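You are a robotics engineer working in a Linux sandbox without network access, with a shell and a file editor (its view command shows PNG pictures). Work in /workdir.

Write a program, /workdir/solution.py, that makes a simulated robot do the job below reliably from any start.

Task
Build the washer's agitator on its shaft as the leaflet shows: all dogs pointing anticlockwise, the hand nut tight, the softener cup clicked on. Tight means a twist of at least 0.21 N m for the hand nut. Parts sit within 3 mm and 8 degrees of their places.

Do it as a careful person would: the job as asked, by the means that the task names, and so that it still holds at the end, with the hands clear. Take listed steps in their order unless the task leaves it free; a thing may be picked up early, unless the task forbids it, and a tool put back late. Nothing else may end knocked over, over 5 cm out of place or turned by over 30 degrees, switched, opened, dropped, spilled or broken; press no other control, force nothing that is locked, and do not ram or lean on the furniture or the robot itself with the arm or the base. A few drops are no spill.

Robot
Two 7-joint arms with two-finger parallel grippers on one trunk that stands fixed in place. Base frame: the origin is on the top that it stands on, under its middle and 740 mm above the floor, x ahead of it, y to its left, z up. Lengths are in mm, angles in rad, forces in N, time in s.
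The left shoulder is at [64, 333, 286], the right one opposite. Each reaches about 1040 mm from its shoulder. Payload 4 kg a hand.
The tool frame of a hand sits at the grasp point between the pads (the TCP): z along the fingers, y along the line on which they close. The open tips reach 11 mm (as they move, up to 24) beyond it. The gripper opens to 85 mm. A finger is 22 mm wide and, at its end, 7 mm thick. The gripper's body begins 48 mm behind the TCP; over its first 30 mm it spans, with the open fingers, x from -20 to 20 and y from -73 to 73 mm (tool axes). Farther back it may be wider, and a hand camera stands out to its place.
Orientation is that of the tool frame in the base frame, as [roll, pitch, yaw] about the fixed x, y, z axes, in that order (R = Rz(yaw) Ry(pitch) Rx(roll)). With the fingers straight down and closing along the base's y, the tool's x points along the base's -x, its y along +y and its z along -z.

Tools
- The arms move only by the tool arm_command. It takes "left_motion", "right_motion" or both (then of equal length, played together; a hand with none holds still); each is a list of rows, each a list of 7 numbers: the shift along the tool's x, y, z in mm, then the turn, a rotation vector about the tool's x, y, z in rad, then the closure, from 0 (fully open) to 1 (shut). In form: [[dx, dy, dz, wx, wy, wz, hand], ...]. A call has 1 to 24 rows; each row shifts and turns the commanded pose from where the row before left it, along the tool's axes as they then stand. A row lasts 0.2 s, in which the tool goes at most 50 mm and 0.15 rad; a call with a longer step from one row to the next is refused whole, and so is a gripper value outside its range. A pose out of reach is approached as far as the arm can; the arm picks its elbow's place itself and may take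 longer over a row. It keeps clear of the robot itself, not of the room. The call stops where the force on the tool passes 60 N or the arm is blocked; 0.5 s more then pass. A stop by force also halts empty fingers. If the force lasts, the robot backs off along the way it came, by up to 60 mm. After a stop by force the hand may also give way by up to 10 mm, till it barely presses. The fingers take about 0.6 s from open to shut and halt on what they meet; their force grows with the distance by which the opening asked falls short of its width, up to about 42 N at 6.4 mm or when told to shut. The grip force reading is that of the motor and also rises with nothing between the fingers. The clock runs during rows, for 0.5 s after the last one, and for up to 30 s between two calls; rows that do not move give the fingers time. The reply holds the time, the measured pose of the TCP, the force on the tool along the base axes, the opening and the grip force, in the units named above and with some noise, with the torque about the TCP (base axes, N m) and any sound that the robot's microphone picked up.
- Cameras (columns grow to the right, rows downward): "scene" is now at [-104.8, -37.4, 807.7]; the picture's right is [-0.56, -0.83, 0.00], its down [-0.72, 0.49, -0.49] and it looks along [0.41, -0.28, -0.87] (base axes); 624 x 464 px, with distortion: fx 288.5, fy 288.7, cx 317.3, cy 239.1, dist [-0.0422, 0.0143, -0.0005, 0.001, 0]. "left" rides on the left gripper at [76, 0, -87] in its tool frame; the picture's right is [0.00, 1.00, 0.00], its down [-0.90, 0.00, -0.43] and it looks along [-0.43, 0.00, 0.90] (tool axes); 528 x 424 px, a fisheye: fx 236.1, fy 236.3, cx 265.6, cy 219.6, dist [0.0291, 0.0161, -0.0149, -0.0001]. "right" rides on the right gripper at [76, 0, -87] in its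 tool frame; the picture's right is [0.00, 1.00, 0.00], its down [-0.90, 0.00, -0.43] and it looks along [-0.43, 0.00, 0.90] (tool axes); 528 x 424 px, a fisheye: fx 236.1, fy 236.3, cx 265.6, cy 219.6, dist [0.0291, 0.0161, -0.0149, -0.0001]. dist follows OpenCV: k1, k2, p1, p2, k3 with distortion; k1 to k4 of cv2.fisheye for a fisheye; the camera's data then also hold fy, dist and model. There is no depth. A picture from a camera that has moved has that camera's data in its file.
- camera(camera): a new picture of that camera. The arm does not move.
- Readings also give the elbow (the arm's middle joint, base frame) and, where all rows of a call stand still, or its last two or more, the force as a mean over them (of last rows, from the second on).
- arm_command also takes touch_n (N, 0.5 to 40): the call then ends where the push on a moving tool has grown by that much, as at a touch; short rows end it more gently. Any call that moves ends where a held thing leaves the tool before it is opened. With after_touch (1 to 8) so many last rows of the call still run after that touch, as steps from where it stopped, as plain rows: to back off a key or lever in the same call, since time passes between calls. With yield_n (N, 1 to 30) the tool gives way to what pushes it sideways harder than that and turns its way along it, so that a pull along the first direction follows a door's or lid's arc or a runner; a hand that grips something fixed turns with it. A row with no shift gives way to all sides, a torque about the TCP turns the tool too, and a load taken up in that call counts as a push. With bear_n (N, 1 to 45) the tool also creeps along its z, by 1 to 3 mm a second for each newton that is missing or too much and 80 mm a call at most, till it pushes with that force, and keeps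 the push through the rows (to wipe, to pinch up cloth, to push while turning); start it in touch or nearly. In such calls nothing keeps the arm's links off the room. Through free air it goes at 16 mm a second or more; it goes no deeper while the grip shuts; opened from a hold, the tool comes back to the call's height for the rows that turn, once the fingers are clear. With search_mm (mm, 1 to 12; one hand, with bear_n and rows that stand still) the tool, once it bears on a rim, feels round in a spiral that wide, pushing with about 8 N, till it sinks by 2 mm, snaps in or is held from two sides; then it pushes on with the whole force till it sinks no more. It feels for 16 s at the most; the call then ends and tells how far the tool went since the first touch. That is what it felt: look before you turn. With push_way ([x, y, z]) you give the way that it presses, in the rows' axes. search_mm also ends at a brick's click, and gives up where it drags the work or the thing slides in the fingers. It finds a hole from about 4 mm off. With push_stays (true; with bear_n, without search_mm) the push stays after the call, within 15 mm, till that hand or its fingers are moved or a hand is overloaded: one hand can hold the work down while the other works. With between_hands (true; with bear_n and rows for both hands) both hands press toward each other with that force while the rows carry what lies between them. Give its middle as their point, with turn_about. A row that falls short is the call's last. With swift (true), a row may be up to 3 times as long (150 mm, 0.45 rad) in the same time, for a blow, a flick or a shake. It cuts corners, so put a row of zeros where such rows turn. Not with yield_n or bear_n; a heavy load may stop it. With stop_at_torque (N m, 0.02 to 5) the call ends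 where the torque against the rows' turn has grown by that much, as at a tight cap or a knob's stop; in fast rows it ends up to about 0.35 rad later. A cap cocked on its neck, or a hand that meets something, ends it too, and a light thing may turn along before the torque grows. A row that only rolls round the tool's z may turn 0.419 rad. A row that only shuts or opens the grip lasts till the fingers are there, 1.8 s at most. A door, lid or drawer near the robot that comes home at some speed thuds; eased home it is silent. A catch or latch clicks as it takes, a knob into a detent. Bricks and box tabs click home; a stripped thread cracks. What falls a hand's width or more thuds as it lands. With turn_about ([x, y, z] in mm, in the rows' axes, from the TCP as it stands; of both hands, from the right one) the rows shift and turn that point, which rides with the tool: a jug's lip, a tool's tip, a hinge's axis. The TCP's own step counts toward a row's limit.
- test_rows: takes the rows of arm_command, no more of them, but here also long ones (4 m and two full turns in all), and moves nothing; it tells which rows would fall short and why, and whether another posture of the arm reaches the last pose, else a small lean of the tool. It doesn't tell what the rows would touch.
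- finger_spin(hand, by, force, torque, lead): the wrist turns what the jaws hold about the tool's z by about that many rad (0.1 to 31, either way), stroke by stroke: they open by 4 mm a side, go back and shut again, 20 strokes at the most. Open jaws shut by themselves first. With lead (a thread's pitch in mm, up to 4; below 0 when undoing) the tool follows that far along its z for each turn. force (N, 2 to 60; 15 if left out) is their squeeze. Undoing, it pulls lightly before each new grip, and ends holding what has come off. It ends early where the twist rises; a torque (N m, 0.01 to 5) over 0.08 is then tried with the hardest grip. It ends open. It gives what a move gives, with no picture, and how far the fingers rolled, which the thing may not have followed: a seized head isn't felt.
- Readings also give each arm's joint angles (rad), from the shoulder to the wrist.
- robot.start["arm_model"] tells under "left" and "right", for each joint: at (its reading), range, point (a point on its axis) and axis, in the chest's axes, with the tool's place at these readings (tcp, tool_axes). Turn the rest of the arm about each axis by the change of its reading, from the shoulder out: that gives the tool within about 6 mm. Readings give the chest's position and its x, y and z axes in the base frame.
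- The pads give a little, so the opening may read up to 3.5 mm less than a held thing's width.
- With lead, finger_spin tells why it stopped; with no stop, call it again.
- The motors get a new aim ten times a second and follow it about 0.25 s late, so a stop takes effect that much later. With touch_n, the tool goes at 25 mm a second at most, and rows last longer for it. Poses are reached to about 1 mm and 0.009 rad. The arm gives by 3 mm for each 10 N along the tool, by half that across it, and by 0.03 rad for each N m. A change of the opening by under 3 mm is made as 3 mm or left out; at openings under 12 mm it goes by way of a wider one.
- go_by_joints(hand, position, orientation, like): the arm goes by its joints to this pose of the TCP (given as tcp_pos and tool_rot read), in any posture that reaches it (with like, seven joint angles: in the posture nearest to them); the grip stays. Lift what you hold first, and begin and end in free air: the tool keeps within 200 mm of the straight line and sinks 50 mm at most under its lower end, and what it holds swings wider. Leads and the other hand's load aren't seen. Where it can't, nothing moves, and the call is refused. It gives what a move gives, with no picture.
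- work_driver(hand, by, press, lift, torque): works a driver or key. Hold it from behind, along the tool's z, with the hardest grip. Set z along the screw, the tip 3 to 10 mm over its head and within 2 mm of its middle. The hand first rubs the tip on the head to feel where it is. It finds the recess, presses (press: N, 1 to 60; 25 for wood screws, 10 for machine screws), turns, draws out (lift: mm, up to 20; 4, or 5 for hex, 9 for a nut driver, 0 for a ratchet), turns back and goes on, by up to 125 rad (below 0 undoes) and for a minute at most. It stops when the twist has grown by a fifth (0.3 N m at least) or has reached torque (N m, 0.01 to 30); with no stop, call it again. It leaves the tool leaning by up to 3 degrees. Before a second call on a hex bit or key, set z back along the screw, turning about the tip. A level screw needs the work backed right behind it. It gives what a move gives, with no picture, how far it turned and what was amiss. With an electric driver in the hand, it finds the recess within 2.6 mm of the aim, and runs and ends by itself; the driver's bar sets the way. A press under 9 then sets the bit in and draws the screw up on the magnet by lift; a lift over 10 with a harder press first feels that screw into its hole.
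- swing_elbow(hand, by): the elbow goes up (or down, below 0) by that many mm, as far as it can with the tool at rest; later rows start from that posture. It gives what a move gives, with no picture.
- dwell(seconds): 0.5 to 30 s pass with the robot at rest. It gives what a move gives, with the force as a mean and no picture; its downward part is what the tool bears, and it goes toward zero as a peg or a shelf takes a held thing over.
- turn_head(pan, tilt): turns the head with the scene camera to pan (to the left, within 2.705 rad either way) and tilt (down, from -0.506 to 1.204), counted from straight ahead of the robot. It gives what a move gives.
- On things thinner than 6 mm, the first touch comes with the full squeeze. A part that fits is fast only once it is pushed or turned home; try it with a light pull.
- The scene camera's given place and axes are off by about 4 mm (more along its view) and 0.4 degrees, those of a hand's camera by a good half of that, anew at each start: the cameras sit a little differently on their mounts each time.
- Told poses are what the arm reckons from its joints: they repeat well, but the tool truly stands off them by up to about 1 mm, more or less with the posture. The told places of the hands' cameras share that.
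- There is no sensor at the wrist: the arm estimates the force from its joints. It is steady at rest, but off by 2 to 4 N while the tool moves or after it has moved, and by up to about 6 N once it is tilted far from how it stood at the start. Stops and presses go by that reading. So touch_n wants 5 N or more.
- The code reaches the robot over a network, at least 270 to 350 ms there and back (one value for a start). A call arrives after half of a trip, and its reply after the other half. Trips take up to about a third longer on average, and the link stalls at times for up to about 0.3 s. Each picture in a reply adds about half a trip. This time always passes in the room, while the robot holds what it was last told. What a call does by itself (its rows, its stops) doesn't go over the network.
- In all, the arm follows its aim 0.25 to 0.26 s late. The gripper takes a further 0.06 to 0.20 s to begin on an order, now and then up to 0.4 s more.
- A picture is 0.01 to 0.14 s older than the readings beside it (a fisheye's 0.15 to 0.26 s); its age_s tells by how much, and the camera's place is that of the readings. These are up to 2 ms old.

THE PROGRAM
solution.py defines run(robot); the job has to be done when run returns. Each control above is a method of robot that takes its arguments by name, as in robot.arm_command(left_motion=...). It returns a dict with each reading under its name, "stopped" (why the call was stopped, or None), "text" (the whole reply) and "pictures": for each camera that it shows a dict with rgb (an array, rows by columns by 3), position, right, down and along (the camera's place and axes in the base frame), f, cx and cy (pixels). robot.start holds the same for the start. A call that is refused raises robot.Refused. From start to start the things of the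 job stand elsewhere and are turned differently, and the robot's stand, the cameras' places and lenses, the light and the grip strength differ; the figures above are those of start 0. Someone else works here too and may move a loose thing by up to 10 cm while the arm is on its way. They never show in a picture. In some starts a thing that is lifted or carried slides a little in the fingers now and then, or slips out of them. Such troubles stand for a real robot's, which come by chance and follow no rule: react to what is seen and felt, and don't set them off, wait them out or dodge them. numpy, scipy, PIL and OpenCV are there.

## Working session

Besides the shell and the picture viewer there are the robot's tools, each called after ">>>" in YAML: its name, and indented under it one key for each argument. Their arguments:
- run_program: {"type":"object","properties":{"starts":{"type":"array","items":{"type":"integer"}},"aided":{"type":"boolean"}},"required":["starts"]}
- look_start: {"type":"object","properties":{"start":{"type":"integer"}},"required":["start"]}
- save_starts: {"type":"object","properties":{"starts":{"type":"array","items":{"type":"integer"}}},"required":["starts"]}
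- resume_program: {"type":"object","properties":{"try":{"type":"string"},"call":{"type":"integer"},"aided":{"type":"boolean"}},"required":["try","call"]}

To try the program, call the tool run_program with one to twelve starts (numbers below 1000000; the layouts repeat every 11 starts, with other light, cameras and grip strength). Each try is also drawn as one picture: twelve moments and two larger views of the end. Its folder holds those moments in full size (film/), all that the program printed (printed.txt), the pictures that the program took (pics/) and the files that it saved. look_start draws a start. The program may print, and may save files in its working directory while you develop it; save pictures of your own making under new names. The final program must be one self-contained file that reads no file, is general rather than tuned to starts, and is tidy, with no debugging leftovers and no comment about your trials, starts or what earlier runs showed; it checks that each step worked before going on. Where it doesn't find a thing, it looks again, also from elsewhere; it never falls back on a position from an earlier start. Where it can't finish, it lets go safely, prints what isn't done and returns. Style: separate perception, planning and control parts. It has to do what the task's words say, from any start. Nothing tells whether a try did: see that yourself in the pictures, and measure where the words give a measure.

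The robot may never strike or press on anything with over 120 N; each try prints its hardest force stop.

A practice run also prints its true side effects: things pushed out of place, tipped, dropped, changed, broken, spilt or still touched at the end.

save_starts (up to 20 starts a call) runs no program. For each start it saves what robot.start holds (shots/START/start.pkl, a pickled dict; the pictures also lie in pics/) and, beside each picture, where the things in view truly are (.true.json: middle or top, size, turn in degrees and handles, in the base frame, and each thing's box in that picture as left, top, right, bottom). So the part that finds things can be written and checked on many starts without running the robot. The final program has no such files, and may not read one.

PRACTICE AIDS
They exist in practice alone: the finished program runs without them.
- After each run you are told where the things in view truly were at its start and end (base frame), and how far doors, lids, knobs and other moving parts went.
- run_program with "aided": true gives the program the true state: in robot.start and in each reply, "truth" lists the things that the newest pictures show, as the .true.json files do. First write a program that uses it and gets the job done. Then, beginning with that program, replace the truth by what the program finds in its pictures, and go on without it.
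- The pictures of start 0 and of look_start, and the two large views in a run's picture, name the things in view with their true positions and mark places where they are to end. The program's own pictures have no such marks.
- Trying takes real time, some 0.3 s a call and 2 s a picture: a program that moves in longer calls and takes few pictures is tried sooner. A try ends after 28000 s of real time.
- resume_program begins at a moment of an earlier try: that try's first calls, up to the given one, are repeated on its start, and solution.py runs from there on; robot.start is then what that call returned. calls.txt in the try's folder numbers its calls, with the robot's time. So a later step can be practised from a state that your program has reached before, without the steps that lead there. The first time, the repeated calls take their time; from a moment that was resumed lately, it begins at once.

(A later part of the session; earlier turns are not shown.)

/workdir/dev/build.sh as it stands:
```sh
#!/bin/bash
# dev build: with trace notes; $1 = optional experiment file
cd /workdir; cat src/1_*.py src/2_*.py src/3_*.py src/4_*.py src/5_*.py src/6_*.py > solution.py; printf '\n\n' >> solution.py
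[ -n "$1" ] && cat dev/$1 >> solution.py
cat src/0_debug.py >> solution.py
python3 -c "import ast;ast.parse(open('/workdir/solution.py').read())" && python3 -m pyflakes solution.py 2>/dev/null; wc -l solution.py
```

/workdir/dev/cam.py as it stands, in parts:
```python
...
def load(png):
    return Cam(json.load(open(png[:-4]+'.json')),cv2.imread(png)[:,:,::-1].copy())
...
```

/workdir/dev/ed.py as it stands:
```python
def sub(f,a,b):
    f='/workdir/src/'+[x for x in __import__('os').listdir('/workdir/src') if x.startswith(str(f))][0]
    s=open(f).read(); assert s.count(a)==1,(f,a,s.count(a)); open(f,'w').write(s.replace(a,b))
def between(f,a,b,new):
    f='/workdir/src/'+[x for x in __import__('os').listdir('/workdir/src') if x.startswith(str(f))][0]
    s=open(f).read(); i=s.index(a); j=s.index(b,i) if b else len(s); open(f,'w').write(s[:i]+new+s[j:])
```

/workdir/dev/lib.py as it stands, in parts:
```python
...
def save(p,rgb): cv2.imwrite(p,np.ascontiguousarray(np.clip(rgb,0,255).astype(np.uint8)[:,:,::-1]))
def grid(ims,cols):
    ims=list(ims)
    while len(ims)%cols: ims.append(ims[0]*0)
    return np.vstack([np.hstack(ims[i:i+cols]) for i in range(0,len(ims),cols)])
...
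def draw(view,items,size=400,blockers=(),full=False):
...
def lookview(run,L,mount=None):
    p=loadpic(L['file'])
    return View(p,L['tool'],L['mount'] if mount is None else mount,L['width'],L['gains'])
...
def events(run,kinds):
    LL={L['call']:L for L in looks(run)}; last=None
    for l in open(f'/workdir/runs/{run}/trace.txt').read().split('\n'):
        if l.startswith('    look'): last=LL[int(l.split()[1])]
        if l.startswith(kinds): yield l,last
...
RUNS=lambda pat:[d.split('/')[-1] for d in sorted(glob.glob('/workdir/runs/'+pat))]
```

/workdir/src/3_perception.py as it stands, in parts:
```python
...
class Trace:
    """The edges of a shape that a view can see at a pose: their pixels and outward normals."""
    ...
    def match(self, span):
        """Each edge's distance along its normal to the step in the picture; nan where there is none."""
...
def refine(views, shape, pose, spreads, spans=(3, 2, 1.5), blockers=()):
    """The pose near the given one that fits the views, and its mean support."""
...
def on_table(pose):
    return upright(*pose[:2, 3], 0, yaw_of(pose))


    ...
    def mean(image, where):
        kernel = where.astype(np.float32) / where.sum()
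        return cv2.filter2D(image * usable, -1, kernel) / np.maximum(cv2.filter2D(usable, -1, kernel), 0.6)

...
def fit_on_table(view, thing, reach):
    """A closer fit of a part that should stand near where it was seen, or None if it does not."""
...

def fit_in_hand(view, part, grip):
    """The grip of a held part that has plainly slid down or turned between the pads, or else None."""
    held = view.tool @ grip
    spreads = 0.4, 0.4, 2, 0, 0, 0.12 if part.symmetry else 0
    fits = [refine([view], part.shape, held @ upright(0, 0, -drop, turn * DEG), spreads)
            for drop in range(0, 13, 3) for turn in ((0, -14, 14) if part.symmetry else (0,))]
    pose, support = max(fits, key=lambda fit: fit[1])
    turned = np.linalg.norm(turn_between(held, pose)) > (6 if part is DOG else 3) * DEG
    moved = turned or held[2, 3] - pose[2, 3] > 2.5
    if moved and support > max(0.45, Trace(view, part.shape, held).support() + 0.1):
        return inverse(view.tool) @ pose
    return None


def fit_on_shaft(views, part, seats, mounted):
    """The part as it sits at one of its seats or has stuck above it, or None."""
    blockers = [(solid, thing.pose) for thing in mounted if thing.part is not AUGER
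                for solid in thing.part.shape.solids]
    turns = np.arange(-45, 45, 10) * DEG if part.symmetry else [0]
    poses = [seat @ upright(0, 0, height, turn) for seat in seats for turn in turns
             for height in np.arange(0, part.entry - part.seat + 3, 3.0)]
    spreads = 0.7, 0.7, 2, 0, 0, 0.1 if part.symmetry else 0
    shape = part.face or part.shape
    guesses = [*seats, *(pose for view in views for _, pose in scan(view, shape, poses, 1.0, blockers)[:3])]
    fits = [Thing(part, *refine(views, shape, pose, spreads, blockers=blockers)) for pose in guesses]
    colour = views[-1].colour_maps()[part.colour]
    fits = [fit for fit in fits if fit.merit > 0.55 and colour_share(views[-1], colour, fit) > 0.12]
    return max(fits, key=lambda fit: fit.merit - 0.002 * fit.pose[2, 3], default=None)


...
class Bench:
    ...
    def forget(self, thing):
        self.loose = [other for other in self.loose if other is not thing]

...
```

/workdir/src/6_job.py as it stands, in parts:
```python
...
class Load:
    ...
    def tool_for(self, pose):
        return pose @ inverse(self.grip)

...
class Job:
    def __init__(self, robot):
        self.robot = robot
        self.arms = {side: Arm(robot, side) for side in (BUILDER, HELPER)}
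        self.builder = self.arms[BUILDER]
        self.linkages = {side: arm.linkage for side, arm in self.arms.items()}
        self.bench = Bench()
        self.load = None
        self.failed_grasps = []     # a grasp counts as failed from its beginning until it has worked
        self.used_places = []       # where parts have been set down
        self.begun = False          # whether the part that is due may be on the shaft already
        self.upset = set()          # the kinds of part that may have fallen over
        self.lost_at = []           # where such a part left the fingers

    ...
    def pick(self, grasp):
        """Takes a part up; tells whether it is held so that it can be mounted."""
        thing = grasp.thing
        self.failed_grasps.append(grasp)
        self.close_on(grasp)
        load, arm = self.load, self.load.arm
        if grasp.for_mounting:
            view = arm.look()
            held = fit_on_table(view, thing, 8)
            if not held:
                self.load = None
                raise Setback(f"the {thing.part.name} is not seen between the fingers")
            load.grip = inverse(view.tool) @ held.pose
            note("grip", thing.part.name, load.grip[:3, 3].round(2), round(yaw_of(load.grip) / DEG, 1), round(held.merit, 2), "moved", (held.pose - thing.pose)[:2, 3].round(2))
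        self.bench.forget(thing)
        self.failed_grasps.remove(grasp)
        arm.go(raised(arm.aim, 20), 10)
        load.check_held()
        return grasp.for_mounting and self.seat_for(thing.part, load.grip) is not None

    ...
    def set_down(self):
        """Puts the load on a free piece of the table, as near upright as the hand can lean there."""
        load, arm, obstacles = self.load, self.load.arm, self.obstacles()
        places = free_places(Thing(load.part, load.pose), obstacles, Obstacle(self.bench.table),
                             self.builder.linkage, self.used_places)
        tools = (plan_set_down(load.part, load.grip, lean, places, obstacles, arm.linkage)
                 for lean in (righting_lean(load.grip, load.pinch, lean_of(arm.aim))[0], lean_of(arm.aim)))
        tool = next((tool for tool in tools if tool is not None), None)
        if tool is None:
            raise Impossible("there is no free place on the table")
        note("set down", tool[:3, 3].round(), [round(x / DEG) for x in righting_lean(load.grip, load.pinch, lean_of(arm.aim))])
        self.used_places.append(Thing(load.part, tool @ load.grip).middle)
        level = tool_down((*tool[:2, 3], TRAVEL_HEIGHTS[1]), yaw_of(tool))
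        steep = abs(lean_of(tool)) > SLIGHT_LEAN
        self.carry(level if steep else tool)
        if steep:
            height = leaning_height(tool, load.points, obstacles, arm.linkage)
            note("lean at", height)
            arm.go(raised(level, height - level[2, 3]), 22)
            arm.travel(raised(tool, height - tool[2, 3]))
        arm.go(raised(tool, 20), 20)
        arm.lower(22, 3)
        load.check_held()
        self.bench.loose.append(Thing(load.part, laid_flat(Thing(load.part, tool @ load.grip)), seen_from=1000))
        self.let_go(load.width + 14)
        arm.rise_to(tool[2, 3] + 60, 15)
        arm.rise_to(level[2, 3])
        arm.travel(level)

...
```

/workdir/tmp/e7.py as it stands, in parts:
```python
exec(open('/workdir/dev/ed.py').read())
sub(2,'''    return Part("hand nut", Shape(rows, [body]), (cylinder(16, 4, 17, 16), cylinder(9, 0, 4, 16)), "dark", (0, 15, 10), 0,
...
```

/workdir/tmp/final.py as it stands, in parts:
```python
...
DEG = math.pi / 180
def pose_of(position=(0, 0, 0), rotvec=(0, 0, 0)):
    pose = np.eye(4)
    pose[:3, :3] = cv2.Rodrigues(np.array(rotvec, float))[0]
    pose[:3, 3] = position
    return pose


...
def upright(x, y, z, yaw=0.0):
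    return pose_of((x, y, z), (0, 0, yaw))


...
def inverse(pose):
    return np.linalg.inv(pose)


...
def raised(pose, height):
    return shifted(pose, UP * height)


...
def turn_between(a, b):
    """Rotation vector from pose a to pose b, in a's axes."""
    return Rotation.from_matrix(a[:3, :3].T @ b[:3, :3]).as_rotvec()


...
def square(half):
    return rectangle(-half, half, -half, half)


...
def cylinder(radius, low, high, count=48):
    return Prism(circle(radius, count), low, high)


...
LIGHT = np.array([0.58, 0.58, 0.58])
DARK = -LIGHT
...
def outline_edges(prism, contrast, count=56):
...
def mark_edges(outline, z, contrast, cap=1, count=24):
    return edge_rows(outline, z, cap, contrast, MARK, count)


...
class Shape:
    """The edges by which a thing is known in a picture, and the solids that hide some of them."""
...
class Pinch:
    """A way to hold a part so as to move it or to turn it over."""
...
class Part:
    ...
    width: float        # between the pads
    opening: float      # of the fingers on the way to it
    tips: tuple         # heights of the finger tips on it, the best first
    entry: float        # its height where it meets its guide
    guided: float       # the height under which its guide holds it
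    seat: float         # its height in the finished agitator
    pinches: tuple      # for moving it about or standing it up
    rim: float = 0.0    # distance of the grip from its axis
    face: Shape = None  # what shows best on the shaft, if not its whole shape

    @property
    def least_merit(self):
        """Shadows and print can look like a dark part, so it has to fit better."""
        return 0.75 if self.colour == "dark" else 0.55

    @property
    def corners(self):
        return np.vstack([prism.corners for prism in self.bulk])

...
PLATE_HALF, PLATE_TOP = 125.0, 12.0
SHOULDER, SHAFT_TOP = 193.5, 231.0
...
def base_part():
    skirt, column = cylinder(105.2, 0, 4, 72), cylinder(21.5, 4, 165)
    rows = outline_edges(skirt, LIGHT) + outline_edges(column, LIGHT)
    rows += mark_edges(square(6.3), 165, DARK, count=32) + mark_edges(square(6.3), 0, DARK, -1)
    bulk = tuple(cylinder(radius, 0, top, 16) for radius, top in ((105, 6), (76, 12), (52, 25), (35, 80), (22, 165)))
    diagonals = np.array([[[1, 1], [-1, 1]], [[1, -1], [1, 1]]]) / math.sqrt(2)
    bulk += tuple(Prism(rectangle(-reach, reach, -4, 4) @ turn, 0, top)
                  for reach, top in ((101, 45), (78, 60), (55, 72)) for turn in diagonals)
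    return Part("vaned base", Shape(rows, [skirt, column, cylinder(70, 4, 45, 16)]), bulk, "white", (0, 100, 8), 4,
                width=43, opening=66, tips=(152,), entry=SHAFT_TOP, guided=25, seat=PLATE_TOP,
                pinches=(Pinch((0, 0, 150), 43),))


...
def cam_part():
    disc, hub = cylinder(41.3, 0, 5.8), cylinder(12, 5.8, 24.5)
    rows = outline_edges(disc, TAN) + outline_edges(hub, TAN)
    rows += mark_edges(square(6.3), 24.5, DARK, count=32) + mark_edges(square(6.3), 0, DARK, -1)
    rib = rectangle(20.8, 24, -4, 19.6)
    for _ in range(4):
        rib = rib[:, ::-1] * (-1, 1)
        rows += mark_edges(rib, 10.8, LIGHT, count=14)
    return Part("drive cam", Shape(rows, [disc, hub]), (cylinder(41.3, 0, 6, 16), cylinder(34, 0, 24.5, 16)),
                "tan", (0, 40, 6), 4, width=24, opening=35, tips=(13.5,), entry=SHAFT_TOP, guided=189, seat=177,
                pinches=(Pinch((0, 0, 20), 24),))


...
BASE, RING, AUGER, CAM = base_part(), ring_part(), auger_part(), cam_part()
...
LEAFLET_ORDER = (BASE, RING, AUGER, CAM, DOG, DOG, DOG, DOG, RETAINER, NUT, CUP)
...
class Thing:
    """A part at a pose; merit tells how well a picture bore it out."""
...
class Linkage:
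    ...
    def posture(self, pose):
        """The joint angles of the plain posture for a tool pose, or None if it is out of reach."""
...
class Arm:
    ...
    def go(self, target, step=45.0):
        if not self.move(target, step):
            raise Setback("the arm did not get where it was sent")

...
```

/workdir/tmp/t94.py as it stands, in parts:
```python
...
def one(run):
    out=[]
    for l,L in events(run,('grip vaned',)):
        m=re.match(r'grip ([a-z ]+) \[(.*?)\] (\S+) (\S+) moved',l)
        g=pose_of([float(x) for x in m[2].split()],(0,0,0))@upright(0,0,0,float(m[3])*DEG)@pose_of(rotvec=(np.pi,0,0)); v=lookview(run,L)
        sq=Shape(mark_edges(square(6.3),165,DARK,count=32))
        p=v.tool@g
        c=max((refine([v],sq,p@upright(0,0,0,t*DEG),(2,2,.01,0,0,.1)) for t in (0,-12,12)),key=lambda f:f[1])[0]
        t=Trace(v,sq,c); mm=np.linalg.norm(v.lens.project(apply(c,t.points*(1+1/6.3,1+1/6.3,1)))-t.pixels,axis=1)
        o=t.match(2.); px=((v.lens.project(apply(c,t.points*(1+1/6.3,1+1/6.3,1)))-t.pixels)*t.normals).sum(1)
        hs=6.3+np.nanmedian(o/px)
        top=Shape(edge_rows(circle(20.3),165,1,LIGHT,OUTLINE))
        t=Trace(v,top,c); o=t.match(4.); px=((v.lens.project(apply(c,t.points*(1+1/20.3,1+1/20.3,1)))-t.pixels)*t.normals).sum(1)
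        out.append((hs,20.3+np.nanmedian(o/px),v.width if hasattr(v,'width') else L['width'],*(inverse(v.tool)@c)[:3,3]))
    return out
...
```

```bash
cd /workdir; cat > tmp/e.py <<'E'
exec(open('/workdir/dev/ed.py').read())
sub(2,'''    skirt, column = cylinder(105.2, 0, 4, 72), cylinder(21.5, 4, 165)
    rows = outline_edges(skirt, LIGHT) + outline_edges(column, LIGHT)
    rows += mark_edges(square(6.3), 165, DARK, count=32) + mark_edges(square(6.3), 0, DARK, -1)
''','''    skirt, column, top = cylinder(105.2, 0, 4, 72), cylinder(21.9, 4, 161), cylinder(20, 161, 165)
    rows = outline_edges(skirt, LIGHT) + outline_edges(column, LIGHT) + outline_edges(top, LIGHT)
    rows += mark_edges(square(6.5), 165, DARK, count=32) + mark_edges(square(6.5), 0, DARK, -1)
''')
sub(2,'''    return Part("vaned base", Shape(rows, [skirt, column, cylinder(70, 4, 45, 16)]), bulk, "white", (0, 100, 8), 4,
                width=43, opening=66, tips=(152,), entry=SHAFT_TOP, guided=25, seat=PLATE_TOP,
''','''    shape = Shape(rows, [skirt, column, top, cylinder(70, 4, 45, 16)])
    return Part("vaned base", shape, bulk, "white", (0, 100, 8), 4,
                width=43, opening=66, tips=(152,), entry=SHAFT_TOP, guided=25, seat=PLATE_TOP,
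''')
E
python3 tmp/e.py
sed -e "s/grip vaned/grip drive/; s/,165,/,24.5,/g; s/20\.3/12./g; s/1,LIGHT,OUTLINE/1,TAN,OUTLINE/" tmp/t94.py > tmp/t95.py; OMP_NUM_THREADS=1 python3 tmp/t95.py; OMP_NUM_THREADS=1 python3 tmp/t89.py; time OMP_NUM_THREADS=1 python3 tmp/t91.py
```

```text
[ 6.49 12.12 23.9  -0.09  0.02 37.7 ] [0.06 0.29 0.2  0.34 0.17 0.33]
vaned base 43
 mean [-0.39  0.99 -0.15  0.94 -0.19  0.99 -0.18  0.95 -0.05 -0.21  1.23  0.    0.    0.46]
 std  [1.44 0.   0.49 0.01 0.54 0.03 0.49 0.01 0.36 0.45 0.29 0.   0.   0.34]
 min  [-5.78  0.98 -1.21  0.92 -1.8   0.88 -1.37  0.92 -0.8  -1.05  0.41 -0.   -0.01 -0.16]
 max  [2.68 1.   1.17 0.97 0.94 1.   0.92 0.97 0.72 0.64 1.72 0.01 0.01 1.15]
drive cam 45
 mean [-0.01  0.98  0.76  0.79 -0.43  0.98  0.71  0.8   0.15  0.26  0.96  0.06  0.07  0.82]
 std  [0.35 0.01 0.45 0.06 0.37 0.03 0.45 0.06 0.31 0.27 0.27 0.04 0.04 0.43]
 min  [-0.7   0.96 -0.12  0.68 -1.49  0.88 -0.2   0.7  -0.52 -0.23  0.25 -0.04 -0.02 -0.28]
 max  [0.75 1.   1.78 0.89 0.32 1.   1.78 0.9  0.65 0.71 1.46 0.14 0.17 1.68]
[[0.84 0.71 0.73]
 [0.84 0.74 0.76]
 [0.84 0.74 0.76]
 [0.84 0.78 0.77]
 [0.84 0.78 0.77]] [0.89  0.835 0.82 ]
038_start56 vaned base (([0.2, 0. , 5.1]), ([-0. ,  0. , -0.6])) (array([0.2, 0.1, 5.7]), np.float64(1.4))
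038_start58 vaned base None (array([ 0.3, -0.2, -1. ]), np.float64(-3.1))
038_start60 dog (([-0.1,  0.1, -0.3]), ([ -0. ,   0. , -10.8])) (array([-0.3,  0.1,  0.2]), np.float64(-11.4))
038_start61 vaned base None (array([ 0.4,  0. , -1. ]), np.float64(-3.7))
038_start63 vaned base (([-0.4, -0.2,  6.6]), ([ 0. , -0. ,  1.8])) (array([-0.6, -0.4,  6.6]), np.float64(2.1))
041_start66 dog None (array([-0.2, -0.2,  0.1]), np.float64(14.3))
041_start72 dog (([-0. ,  0.1, -0.1]), ([  0.,  -0., -12.])) (array([-0.2,  0. ,  0.3]), np.float64(-12.4))
041_start72 dog (([-0.1,  0.1,  0.1]), ([  0. ,  -0. , -11.5])) (array([-0.1,  0.1,  0.1]), np.float64(-11.4))
041_start74 dog (([0.1, 0.1, 3.3]), ([-0. , -0. , -5.2])) (array([0.1, 0.1, 3.3]), np.float64(-5.1))
041_start74 dog (([ 0. ,  0.1, -1. ]), ([-0., -0.,  8.])) (array([-0. ,  0.1, -0.8]), np.float64(15.5))
041_start75 vaned base None (array([ 0. , -0.1, -1.3]), np.float64(10.4))
041_start76 dog None (array([-0.2,  0.1, -0.3]), np.float64(15.5))
041_start77 dog None (array([-0.1,  0.1, -0.1]), np.float64(16.2))
041_start77 dog None (array([-0.2,  0.1,  1.6]), np.float64(15.6))
043_start66 drive cam None (array([ 0.5, -0. ,  0.9]), np.float64(4.0))
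043_start69 vaned base None (array([ 0.4,  0.2, -1.5]), np.float64(-3.5))
043_start72 drive cam (([ 0.4, -0. ,  4.3]), ([ 0. ,  0. , -1.1])) (array([ 0.4, -0. ,  4.4]), np.float64(-2.3))
043_start72 dog None (array([-0.2,  0. ,  0.5]), np.float64(14.6))
048_start79 dog None (array([-0.3,  0.1,  0.1]), np.float64(13.6))
048_start80 vaned base None (array([ 0.4, -0.1, -1.1]), np.float64(-9.6))
048_start80 dog (([-0. ,  0.1, -1. ]), ([-0. ,  0. ,  6.4])) (array([-0.2,  0.1, -0.1]), np.float64(10.8))
048_start86 vaned base None (array([ 0.5,  0.1, -0.4]), np.float64(3.6))
048_start86 dog (([-0.1,  0.1,  0.5]), ([ -0. ,  -0. , -10.2])) (array([-0.1,  0.1,  0.5]), np.float64(-10.2))
048_start88 vaned base None (array([ 0.1,  0.2, -1.4]), np.float64(15.9))/workdir/tmp/t95.py:16: RuntimeWarning: All-NaN slice encountered
  out.append((hs,12.+np.nanmedian(o/px),v.width if hasattr(v,'width') else L['width'],*(inverse(v.tool)@c)[:3,3]))

real	0m20.830s
user	0m38.839s
sys	0m0.954s
```

```bash
cd /workdir; cat > tmp/e.py <<'E'
exec(open('/workdir/dev/ed.py').read())
sub(2,'''mark_edges(square(6.3), 24.5, DARK, count=32) + mark_edges(square(6.3), 0, DARK, -1)''','''mark_edges(square(6.5), 24.5, DARK, count=32) + mark_edges(square(6.5), 0, DARK, -1)''')
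E
python3 tmp/e.py
cat > tmp/t96.py <<'E'
exec(open('/workdir/dev/lib.py').read())
import re, multiprocessing as mp
PN={p.name:p for p in LEAFLET_ORDER}
def sqfit(v,part,p):
    sq=Shape(mark_edges(square(6.5),part.height,DARK,count=32))
    return max((refine([v],sq,p@upright(0,0,z,t*DEG),(1,1,2,0,0,.1)) for t in (0,-12,12) for z in (1,-2,-5)),key=lambda f:f[1])
def one(run):
    out=[]; g=None
    for l,L in events(run,('grip ','recheck','take again','set down')):
        if l.startswith('grip'):
            m=re.match(r'grip ([a-z ]+) \[(.*?)\] (\S+) (\S+) moved',l); part=PN[m[1]]
            g=pose_of([float(x) for x in m[2].split()],(0,0,0))@upright(0,0,0,float(m[3])*DEG)@pose_of(rotvec=(np.pi,0,0))
            if part.symmetry!=4: g=None; continue
            v=lookview(run,L); f=fit_on_table(v,Thing(part,on_table(v.tool@g)),8); g=inverse(v.tool)@f.pose
        elif l.startswith('recheck') and g is not None:
            v=lookview(run,L); n=fit_in_hand(v,part,g); c,s=sqfit(v,part,v.tool@g); c=inverse(v.tool)@c
            fin=g if n is None else n
            out.append((run,part.name,round(f.merit,2),None if n is None else ((n-g)[:3,3].round(1),(turn_between(g,n)/DEG).round(1)[2]),(c-fin)[:3,3].round(1),(turn_between(fin,c)/DEG).round(1)[2],round(s,2)))
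            g=None
        else: g=None
    return out
runs=[r for p in ('038_*','041_*','043_*','048_*') for r in RUNS(p)]
with mp.Pool(2) as P: R=sum(P.map(one,runs),[])
for n in ('vaned base','drive cam'):
    A=np.array([[r[2],*r[4],r[5],r[6]] for r in R if r[1]==n]); print(n,len(A),A.mean(0).round(2),A.std(0).round(2),A.min(0),A.max(0))
for r in R:
    if r[3] is not None or abs(r[5])>2: print(*r)
E
OMP_NUM_THREADS=1 python3 tmp/t96.py
```

```text
vaned base 37 [ 0.94 -0.05  0.01 -0.81  0.05  1.  ] [0.01 0.28 0.15 0.55 1.28 0.  ] [ 0.92 -0.8  -0.4  -1.5  -2.8   1.  ] [0.96 0.7  0.3  1.3  5.3  1.  ]
drive cam 36 [ 0.79  0.17 -0.04 -0.3  -1.27  0.99] [0.06 0.2  0.09 0.4  1.82 0.02] [ 0.69 -0.4  -0.3  -1.   -6.9   0.94] [0.89 0.4  0.1  0.8  4.4  1.  ]
038_start56 vaned base 0.94 (array([-0.4,  0.1,  5.3]), np.float64(1.6)) [ 0.6  0.  -1.1] -2.4 1.0
038_start56 drive cam 0.84 None [-0.  -0.1 -0.6] -4.5 1.0
038_start61 drive cam 0.76 (array([ 0.4, -0.1, -0.6]), np.float64(-4.9)) [-0.   0.   0.1] 4.4 1.0
038_start62 drive cam 0.81 None [ 0.   0.  -0.3] -6.9 0.94
038_start63 vaned base 0.95 (array([-0.4, -0.2,  6.6]), np.float64(-0.5)) [ 0.7  0.3 -1. ] 2.9 1.0
038_start63 drive cam 0.79 None [ 0.3 -0.  -0.3] -3.2 1.0
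041_start68 drive cam 0.85 None [-0.3 -0.   0.7] -3.7 1.0
041_start72 vaned base 0.94 None [-0.   0.   0.1] -2.8 1.0
043_start66 drive cam 0.77 (array([ 0.4, -0. ,  1.3]), np.float64(3.0)) [ 0.3  0.1 -0.3] -1.8 1.0
043_start68 drive cam 0.76 None [-0.2  0.   0.8] -3.8 1.0
043_start69 vaned base 0.94 (array([ 0.4,  0.1, -1.6]), np.float64(-5.4)) [-0.8  0.2  0.1] 5.3 1.0
043_start72 drive cam 0.71 (array([ 0.2, -0. ,  4.4]), np.float64(-0.9)) [ 0.4 -0.  -0.5] -0.4 1.0
048_start79 drive cam 0.86 None [0.3 0.1 0.5] -4.3 1.0
048_start82 vaned base 0.93 None [0.  0.1 0.1] -2.4 1.0
```

```bash
cd /workdir; cat > tmp/e.py <<'E'
exec(open('/workdir/dev/ed.py').read())
sub(2,'''    face: Shape = None  # what shows best on the shaft, if not its whole shape
''','''    face: Shape = None  # what shows best on the shaft, if not its whole shape
    key: Shape = None   # its square hole, which shows best how it is turned in the hand
''')
sub(2,'''    rows += mark_edges(square(6.5), 165, DARK, count=32) + mark_edges(square(6.5), 0, DARK, -1)
''','''    key = mark_edges(square(6.5), 165, DARK, count=32)
    rows += key + mark_edges(square(6.5), 0, DARK, -1)
''')
sub(2,'''                pinches=(Pinch((0, 0, 150), 43),))''','''                pinches=(Pinch((0, 0, 150), 43),), key=Shape(key))''')
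sub(2,'''    rows += mark_edges(square(6.5), 24.5, DARK, count=32) + mark_edges(square(6.5), 0, DARK, -1)
''','''    key = mark_edges(square(6.5), 24.5, DARK, count=32)
    rows += key + mark_edges(square(6.5), 0, DARK, -1)
''')
sub(2,'''                pinches=(Pinch((0, 0, 20), 24),))''','''                pinches=(Pinch((0, 0, 20), 24),), key=Shape(key))''')
between(3,'def fit_in_hand','def fit_on_shaft','''def fit_in_hand(view, part, grip):
    """The grip of a held part that has plainly slid down or turned between the pads, or else None."""
    held, shape = view.tool @ grip, part.key or part.shape
    spreads = 0.4, 0.4, 2, 0, 0, 0.12 if part.symmetry else 0
    fits = [refine([view], shape, held @ upright(0, 0, -drop, turn * DEG), spreads)
            for drop in range(0, 13, 3) for turn in ((0, -14, 14) if part.symmetry else (0,))]
    pose, support = max(fits, key=lambda fit: fit[1])
    turned = np.linalg.norm(turn_between(held, pose)) > (2 if part.key else 6) * DEG
    moved = turned or held[2, 3] - pose[2, 3] > 2.5
    if moved and support > (0.85 if part.key else max(0.45, Trace(view, shape, held).support() + 0.1)):
        return inverse(view.tool) @ pose
    return None


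''')
E
python3 tmp/e.py; OMP_NUM_THREADS=1 python3 tmp/t96.py
```

```text
vaned base 37 [ 0.94 -0.06  0.   -0.81  0.04  1.  ] [0.01 0.21 0.14 0.54 0.37 0.  ] [ 0.92 -0.4  -0.4  -1.5  -1.1   1.  ] [0.96 0.3  0.3  1.3  0.7  1.  ]
drive cam 36 [ 0.79  0.19 -0.04 -0.26 -0.92  0.99] [0.06 0.22 0.09 0.45 1.14 0.02] [ 0.69 -0.4  -0.3  -1.   -4.3   0.94] [0.89 0.7  0.1  1.   1.3  1.  ]
038_start56 vaned base 0.94 (array([0. , 0.1, 4.6]), np.float64(-0.9)) [ 0.2  0.  -0.3] 0.1 1.0
038_start56 drive cam 0.84 (array([-0.1, -0.1, -0.5]), np.float64(-4.3)) [ 0.  -0.  -0.1] -0.2 1.0
038_start62 drive cam 0.81 (array([-0. ,  0. , -0.2]), np.float64(-6.6)) [ 0.1 -0.  -0.1] -0.3 0.94
038_start63 vaned base 0.95 (array([0.2, 0.1, 5.8]), np.float64(2.5)) [ 0.2  0.  -0.2] -0.1 1.0
038_start63 drive cam 0.79 (array([ 0. , -0. ,  0.1]), np.float64(-3.1)) [ 0.3  0.  -0.4] -0.1 1.0
041_start68 drive cam 0.85 None [-0.3 -0.   0.7] -3.7 1.0
041_start72 vaned base 0.94 (array([-0.1,  0. ,  0.2]), np.float64(-2.9)) [ 0.  0. -0.] 0.1 1.0
043_start68 drive cam 0.76 None [-0.2  0.   0.8] -3.8 1.0
043_start72 drive cam 0.71 (array([ 0.3, -0. ,  4.4]), np.float64(-1.5)) [ 0.3  0.  -0.4] 0.1 1.0
048_start79 drive cam 0.86 None [0.3 0.1 0.5] -4.3 1.0
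048_start82 vaned base 0.93 (array([-0. ,  0.1,  0.2]), np.float64(-2.6)) [ 0.1  0.  -0.1] 0.2 1.0
```

```bash
cd /workdir; cat > tmp/t97.py <<'E'
exec(open('/workdir/dev/lib.py').read())
import re
part=CAM; ims=[]
for run in ('041_start68','043_start68','048_start79','038_start62'):
    g=None
    for l,L in events(run,('grip drive','recheck')):
        if l.startswith('grip'):
            m=re.match(r'grip ([a-z ]+) \[(.*?)\] (\S+) (\S+) moved',l)
            g=pose_of([float(x) for x in m[2].split()],(0,0,0))@upright(0,0,0,float(m[3])*DEG)@pose_of(rotvec=(np.pi,0,0))
            v0=lookview(run,L); f=fit_on_table(v0,Thing(part,on_table(v0.tool@g)),8); g=inverse(v0.tool)@f.pose
        elif g is not None:
            v=lookview(run,L); held=v.tool@g
            fits=[refine([v],part.key,held@upright(0,0,-d,t*DEG),(.4,.4,2,0,0,.12)) for d in (0,3) for t in (0,-14,14)]
            print(run,[(round(turn_between(held,p)[2]/DEG,1),round((p-held)[2,3],1),round(s,2)) for p,s in fits])
            ims+=[draw(v0,[(part.shape,v0.tool@g)],400),draw(v,[(part.key,v.tool@g)],400)]
            break
save('/workdir/tmp/a.png',grid(ims,4))
E
python3 tmp/t97.py
```

```text
041_start68 [(np.float64(-1.1), np.float64(-0.3), 0.97), (np.float64(-3.2), np.float64(-0.3), 0.97), (np.float64(1.0), np.float64(-0.2), 0.97), (np.float64(-1.1), np.float64(-0.5), 0.97), (np.float64(-3.3), np.float64(-0.5), 0.97), (np.float64(1.2), np.float64(-0.5), 0.97)]
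043_start68 [(np.float64(-1.1), np.float64(-0.3), 0.97), (np.float64(-3.2), np.float64(-0.4), 0.97), (np.float64(1.2), np.float64(-0.4), 0.97), (np.float64(-1.1), np.float64(-0.6), 0.97), (np.float64(-3.4), np.float64(-0.6), 0.97), (np.float64(1.4), np.float64(-0.6), 0.97)]
048_start79 [(np.float64(-1.0), np.float64(-0.8), 0.97), (np.float64(-3.7), np.float64(-0.8), 0.97), (np.float64(0.8), np.float64(-0.8), 0.94), (np.float64(-1.2), np.float64(-1.0), 0.97), (np.float64(-3.8), np.float64(-1.1), 0.97), (np.float64(0.9), np.float64(-1.1), 0.94)]
038_start62 [(np.float64(-1.3), np.float64(0.2), 0.91), (np.float64(-6.6), np.float64(0.2), 0.97), (np.float64(1.1), np.float64(0.3), 0.91), (np.float64(-1.1), np.float64(-0.1), 0.88), (np.float64(-16.5), np.float64(-2.3), 0.28), (np.float64(17.0), np.float64(-2.6), 0.34)]
```

View /workdir/tmp/a.png

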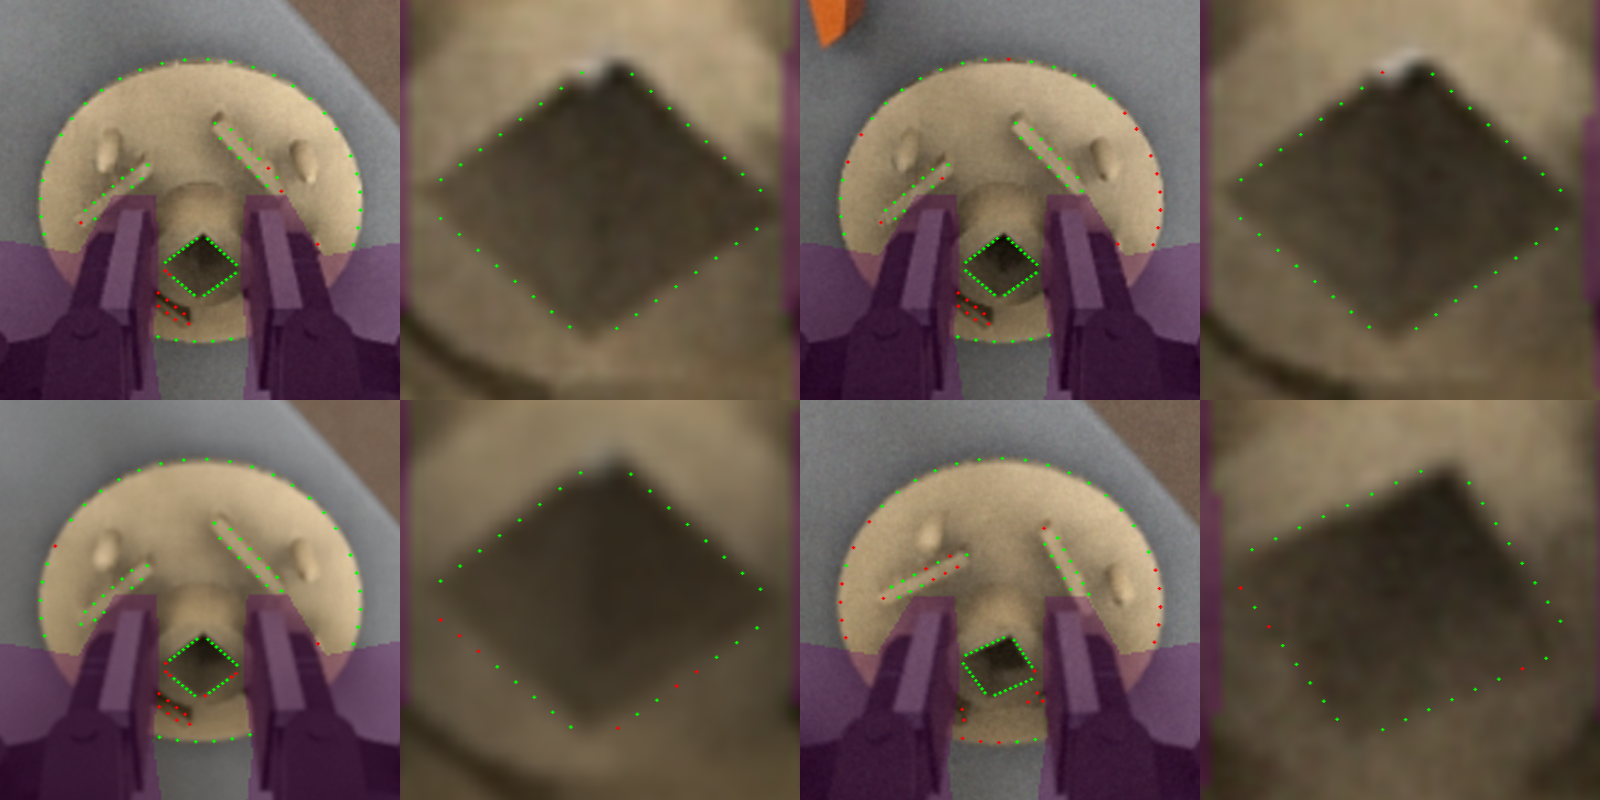

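```bash
cd /workdir; cat > tmp/e.py <<'E'
exec(open('/workdir/dev/ed.py').read())
sub(3,'''spreads = 0.4, 0.4, 2, 0, 0, 0.12 if part.symmetry else 0''','''spreads = 0.4, 0.4, 2, 0, 0, 0.4 if part.symmetry else 0''')
E
python3 tmp/e.py; sed -i 's/(1,1,2,0,0,.1))/(1,1,2,0,0,.6))/' tmp/t96.py; OMP_NUM_THREADS=1 python3 tmp/t96.py;  OMP_NUM_THREADS=1 python3 tmp/t91.py | grep dog; grep -v '^    ' runs/048_start88/trace.txt | cut -c1-200 | head -40
```

```text
vaned base 37 [ 0.94 -0.06  0.   -0.81  0.03  1.  ] [0.01 0.21 0.14 0.54 0.42 0.  ] [ 0.92 -0.4  -0.4  -1.5  -1.3   1.  ] [0.96 0.3  0.3  1.3  0.8  1.  ]
drive cam 36 [ 0.79  0.22 -0.04 -0.3  -0.89  0.99] [0.06 0.17 0.09 0.39 0.73 0.02] [ 0.69 -0.1  -0.3  -1.   -1.9   0.91] [0.89 0.7  0.1  1.   1.3  1.  ]
038_start56 vaned base 0.94 (array([0. , 0.1, 4.6]), np.float64(-1.0)) [ 0.2  0.  -0.3] 0.0 1.0
038_start56 drive cam 0.84 (array([-0.1, -0.1, -0.5]), np.float64(-2.2)) [ 0.  -0.  -0.1] 0.1 1.0
038_start63 vaned base 0.95 (array([0.2, 0.1, 5.8]), np.float64(2.8)) [ 0.2  0.  -0.2] 0.0 1.0
041_start69 drive cam 0.84 (array([-0. , -0.1, -0.5]), np.float64(-2.1)) [ 0.2 -0.  -0.2] 0.1 0.94
041_start72 vaned base 0.94 (array([-0.1,  0. ,  0.2]), np.float64(-3.2)) [ 0.  0. -0.] -0.0 1.0
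043_start72 drive cam 0.71 (array([ 0.3, -0. ,  4.4]), np.float64(-1.8)) [ 0.3  0.  -0.4] 0.1 1.0
048_start82 vaned base 0.93 (array([-0. ,  0.1,  0.2]), np.float64(-3.1)) [ 0.1  0.  -0.1] -0.1 1.0
038_start60 dog (([-0.1,  0.1, -0.3]), ([ -0. ,   0. , -10.8])) (array([-0.3,  0.1,  0.2]), np.float64(-11.5))
041_start66 dog None (array([-0.2, -0.2,  0.1]), np.float64(14.3))
041_start72 dog (([-0. ,  0.1, -0.1]), ([  0.,  -0., -12.])) (array([-0.2,  0. ,  0.3]), np.float64(-12.4))
041_start72 dog (([-0.1,  0.1,  0.1]), ([  0. ,  -0. , -11.5])) (array([-0.1,  0. ,  0.1]), np.float64(-11.8))
041_start74 dog (([0.1, 0.1, 3.3]), ([-0. , -0. , -5.2])) (array([0.1, 0. , 3.4]), np.float64(-5.3))
041_start74 dog (([ 0. ,  0.1, -1. ]), ([-0., -0.,  8.])) (array([-0. ,  0.2, -0.9]), np.float64(15.7))
041_start76 dog None (array([-0.2,  0.1, -0.3]), np.float64(15.6))
041_start77 dog None (array([-0.1,  0.1, -0.1]), np.float64(16.3))
041_start77 dog None (array([-0.2,  0.1,  1.6]), np.float64(15.6))
043_start72 dog None (array([-0.2,  0. ,  0.5]), np.float64(14.7))
048_start79 dog None (array([-0.2,  0.1, -0.3]), np.float64(13.8))
048_start80 dog (([-0. ,  0.1, -1. ]), ([-0. ,  0. ,  6.4])) (array([-0.2,  0.2, -0. ]), np.float64(10.5))
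048_start86 dog (([-0.1,  0.1,  0.5]), ([ -0. ,  -0. , -10.2])) (array([-0.1,  0.1,  0.6]), np.float64(-10.4))
plate [ 204.3 -249. ]
calibration [0.47 0.42 2.55] [ 200.35 -249.73] 0.01 0.86
map [('dog', [388.0, -222.0], 1.0), ('dog', [417.0, -109.0], 0.93), ('thrust ring', [324.0, -409.0], 0.93), ('auger', [165.0, -35.0], 0.94), ('dog', [67.0, 119.0], 0.93), ('softener cup', [417.0, 100.
approach vaned base right [ 170.5 -613.   174.3] -75 0 43 0.1 True
grip vaned base [-1.000e-02 -1.300e-01  1.741e+02] -128.3 0.73 moved [-0.01 -0.58]
carry [210, 210, 210, 210, 210, 209, 209, 209, 209, 209, 209, 209, 209, 209, 209, 209, 209, 209, 209, 209, 209, 209, 420, 420, 420, 420, 420, 420, 420, 420, 420, 420, 420, 420, 429, 429]
recheck None
lowered vaned base [  1.2   0.6 181.4] 193.4 False
recheck None
lowered vaned base [  0.5   0.4 181.6] 193.6 False
lowered vaned base [ 7.000e-01 -1.000e-01  1.814e+02] 193.4 False
lowered vaned base [  0.4   0.3 181.5] 193.5 False
lowered vaned base [  1.4   0.9 181.1] 193.1 False
lowered vaned base [ -0.7   0.  182.8] 194.8 False
lowered vaned base [  1.3  -0.9 182.7] 194.7 False
recheck None
lowered vaned base [ -0.3   0.6 182.7] 194.7 False
lowered vaned base [ -0.   -1.2 182.5] 194.5 False
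lowered vaned base [  1.5   1.  181.4] 193.4 False
lowered vaned base [ -0.6   0.8 182.6] 194.6 False
lowered vaned base [ 1.000e-01 -1.600e+00  1.827e+02] 194.7 False
lowered vaned base [  1.8   1.6 181.1] 193.1 False
recheck None
lowered vaned base [ -2.1  -0.8 182.6] 194.6 False
lowered vaned base [  1.3   0.6 181. ] 193.0 False
lowered vaned base [ -0.7   2.2 182.5] 194.5 False
lowered vaned base [-1.000e-01 -1.900e+00  1.825e+02] 194.5 False
lowered vaned base [  1.6   1.7 181.3] 193.3 False
lowered vaned base [ -0.6  -0.9 180.7] 192.7 False
recheck None
SETBACK the vaned base would not go on
```

```bash
cd /workdir; cat > tmp/e.py <<'E'
exec(open('/workdir/dev/ed.py').read())
sub(6,'''        self.used_places = []       # where parts have been set down
''','''        self.taken_from = None      # the pose that the latest load had on the table
        self.used_places = []       # where parts have been set down
''')
sub(6,'''        self.bench.forget(thing)
        self.failed_grasps.remove(grasp)
        arm.go(raised(arm.aim, 20), 10)
''','''        self.bench.forget(thing)
        self.failed_grasps.remove(grasp)
        self.taken_from = load.pose
        arm.go(raised(arm.aim, 20), 10)
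''')
sub(6,'''        """Puts the load on a free piece of the table, as near upright as the hand can lean there."""''',
'''        """Puts the load on a free piece of the table, as near upright as the hand can lean, or else back."""''')
sub(6,'''        tool = next((tool for tool in tools if tool is not None), None)
        if tool is None:
''','''        tool = next((tool for tool in tools if tool is not None), load.tool_for(self.taken_from))
        if arm.linkage.posture(tool) is None:
''')
E
python3 tmp/e.py; dev/build.sh; cp -r src tmp/src_v7
```

```text
2057 solution.py
```

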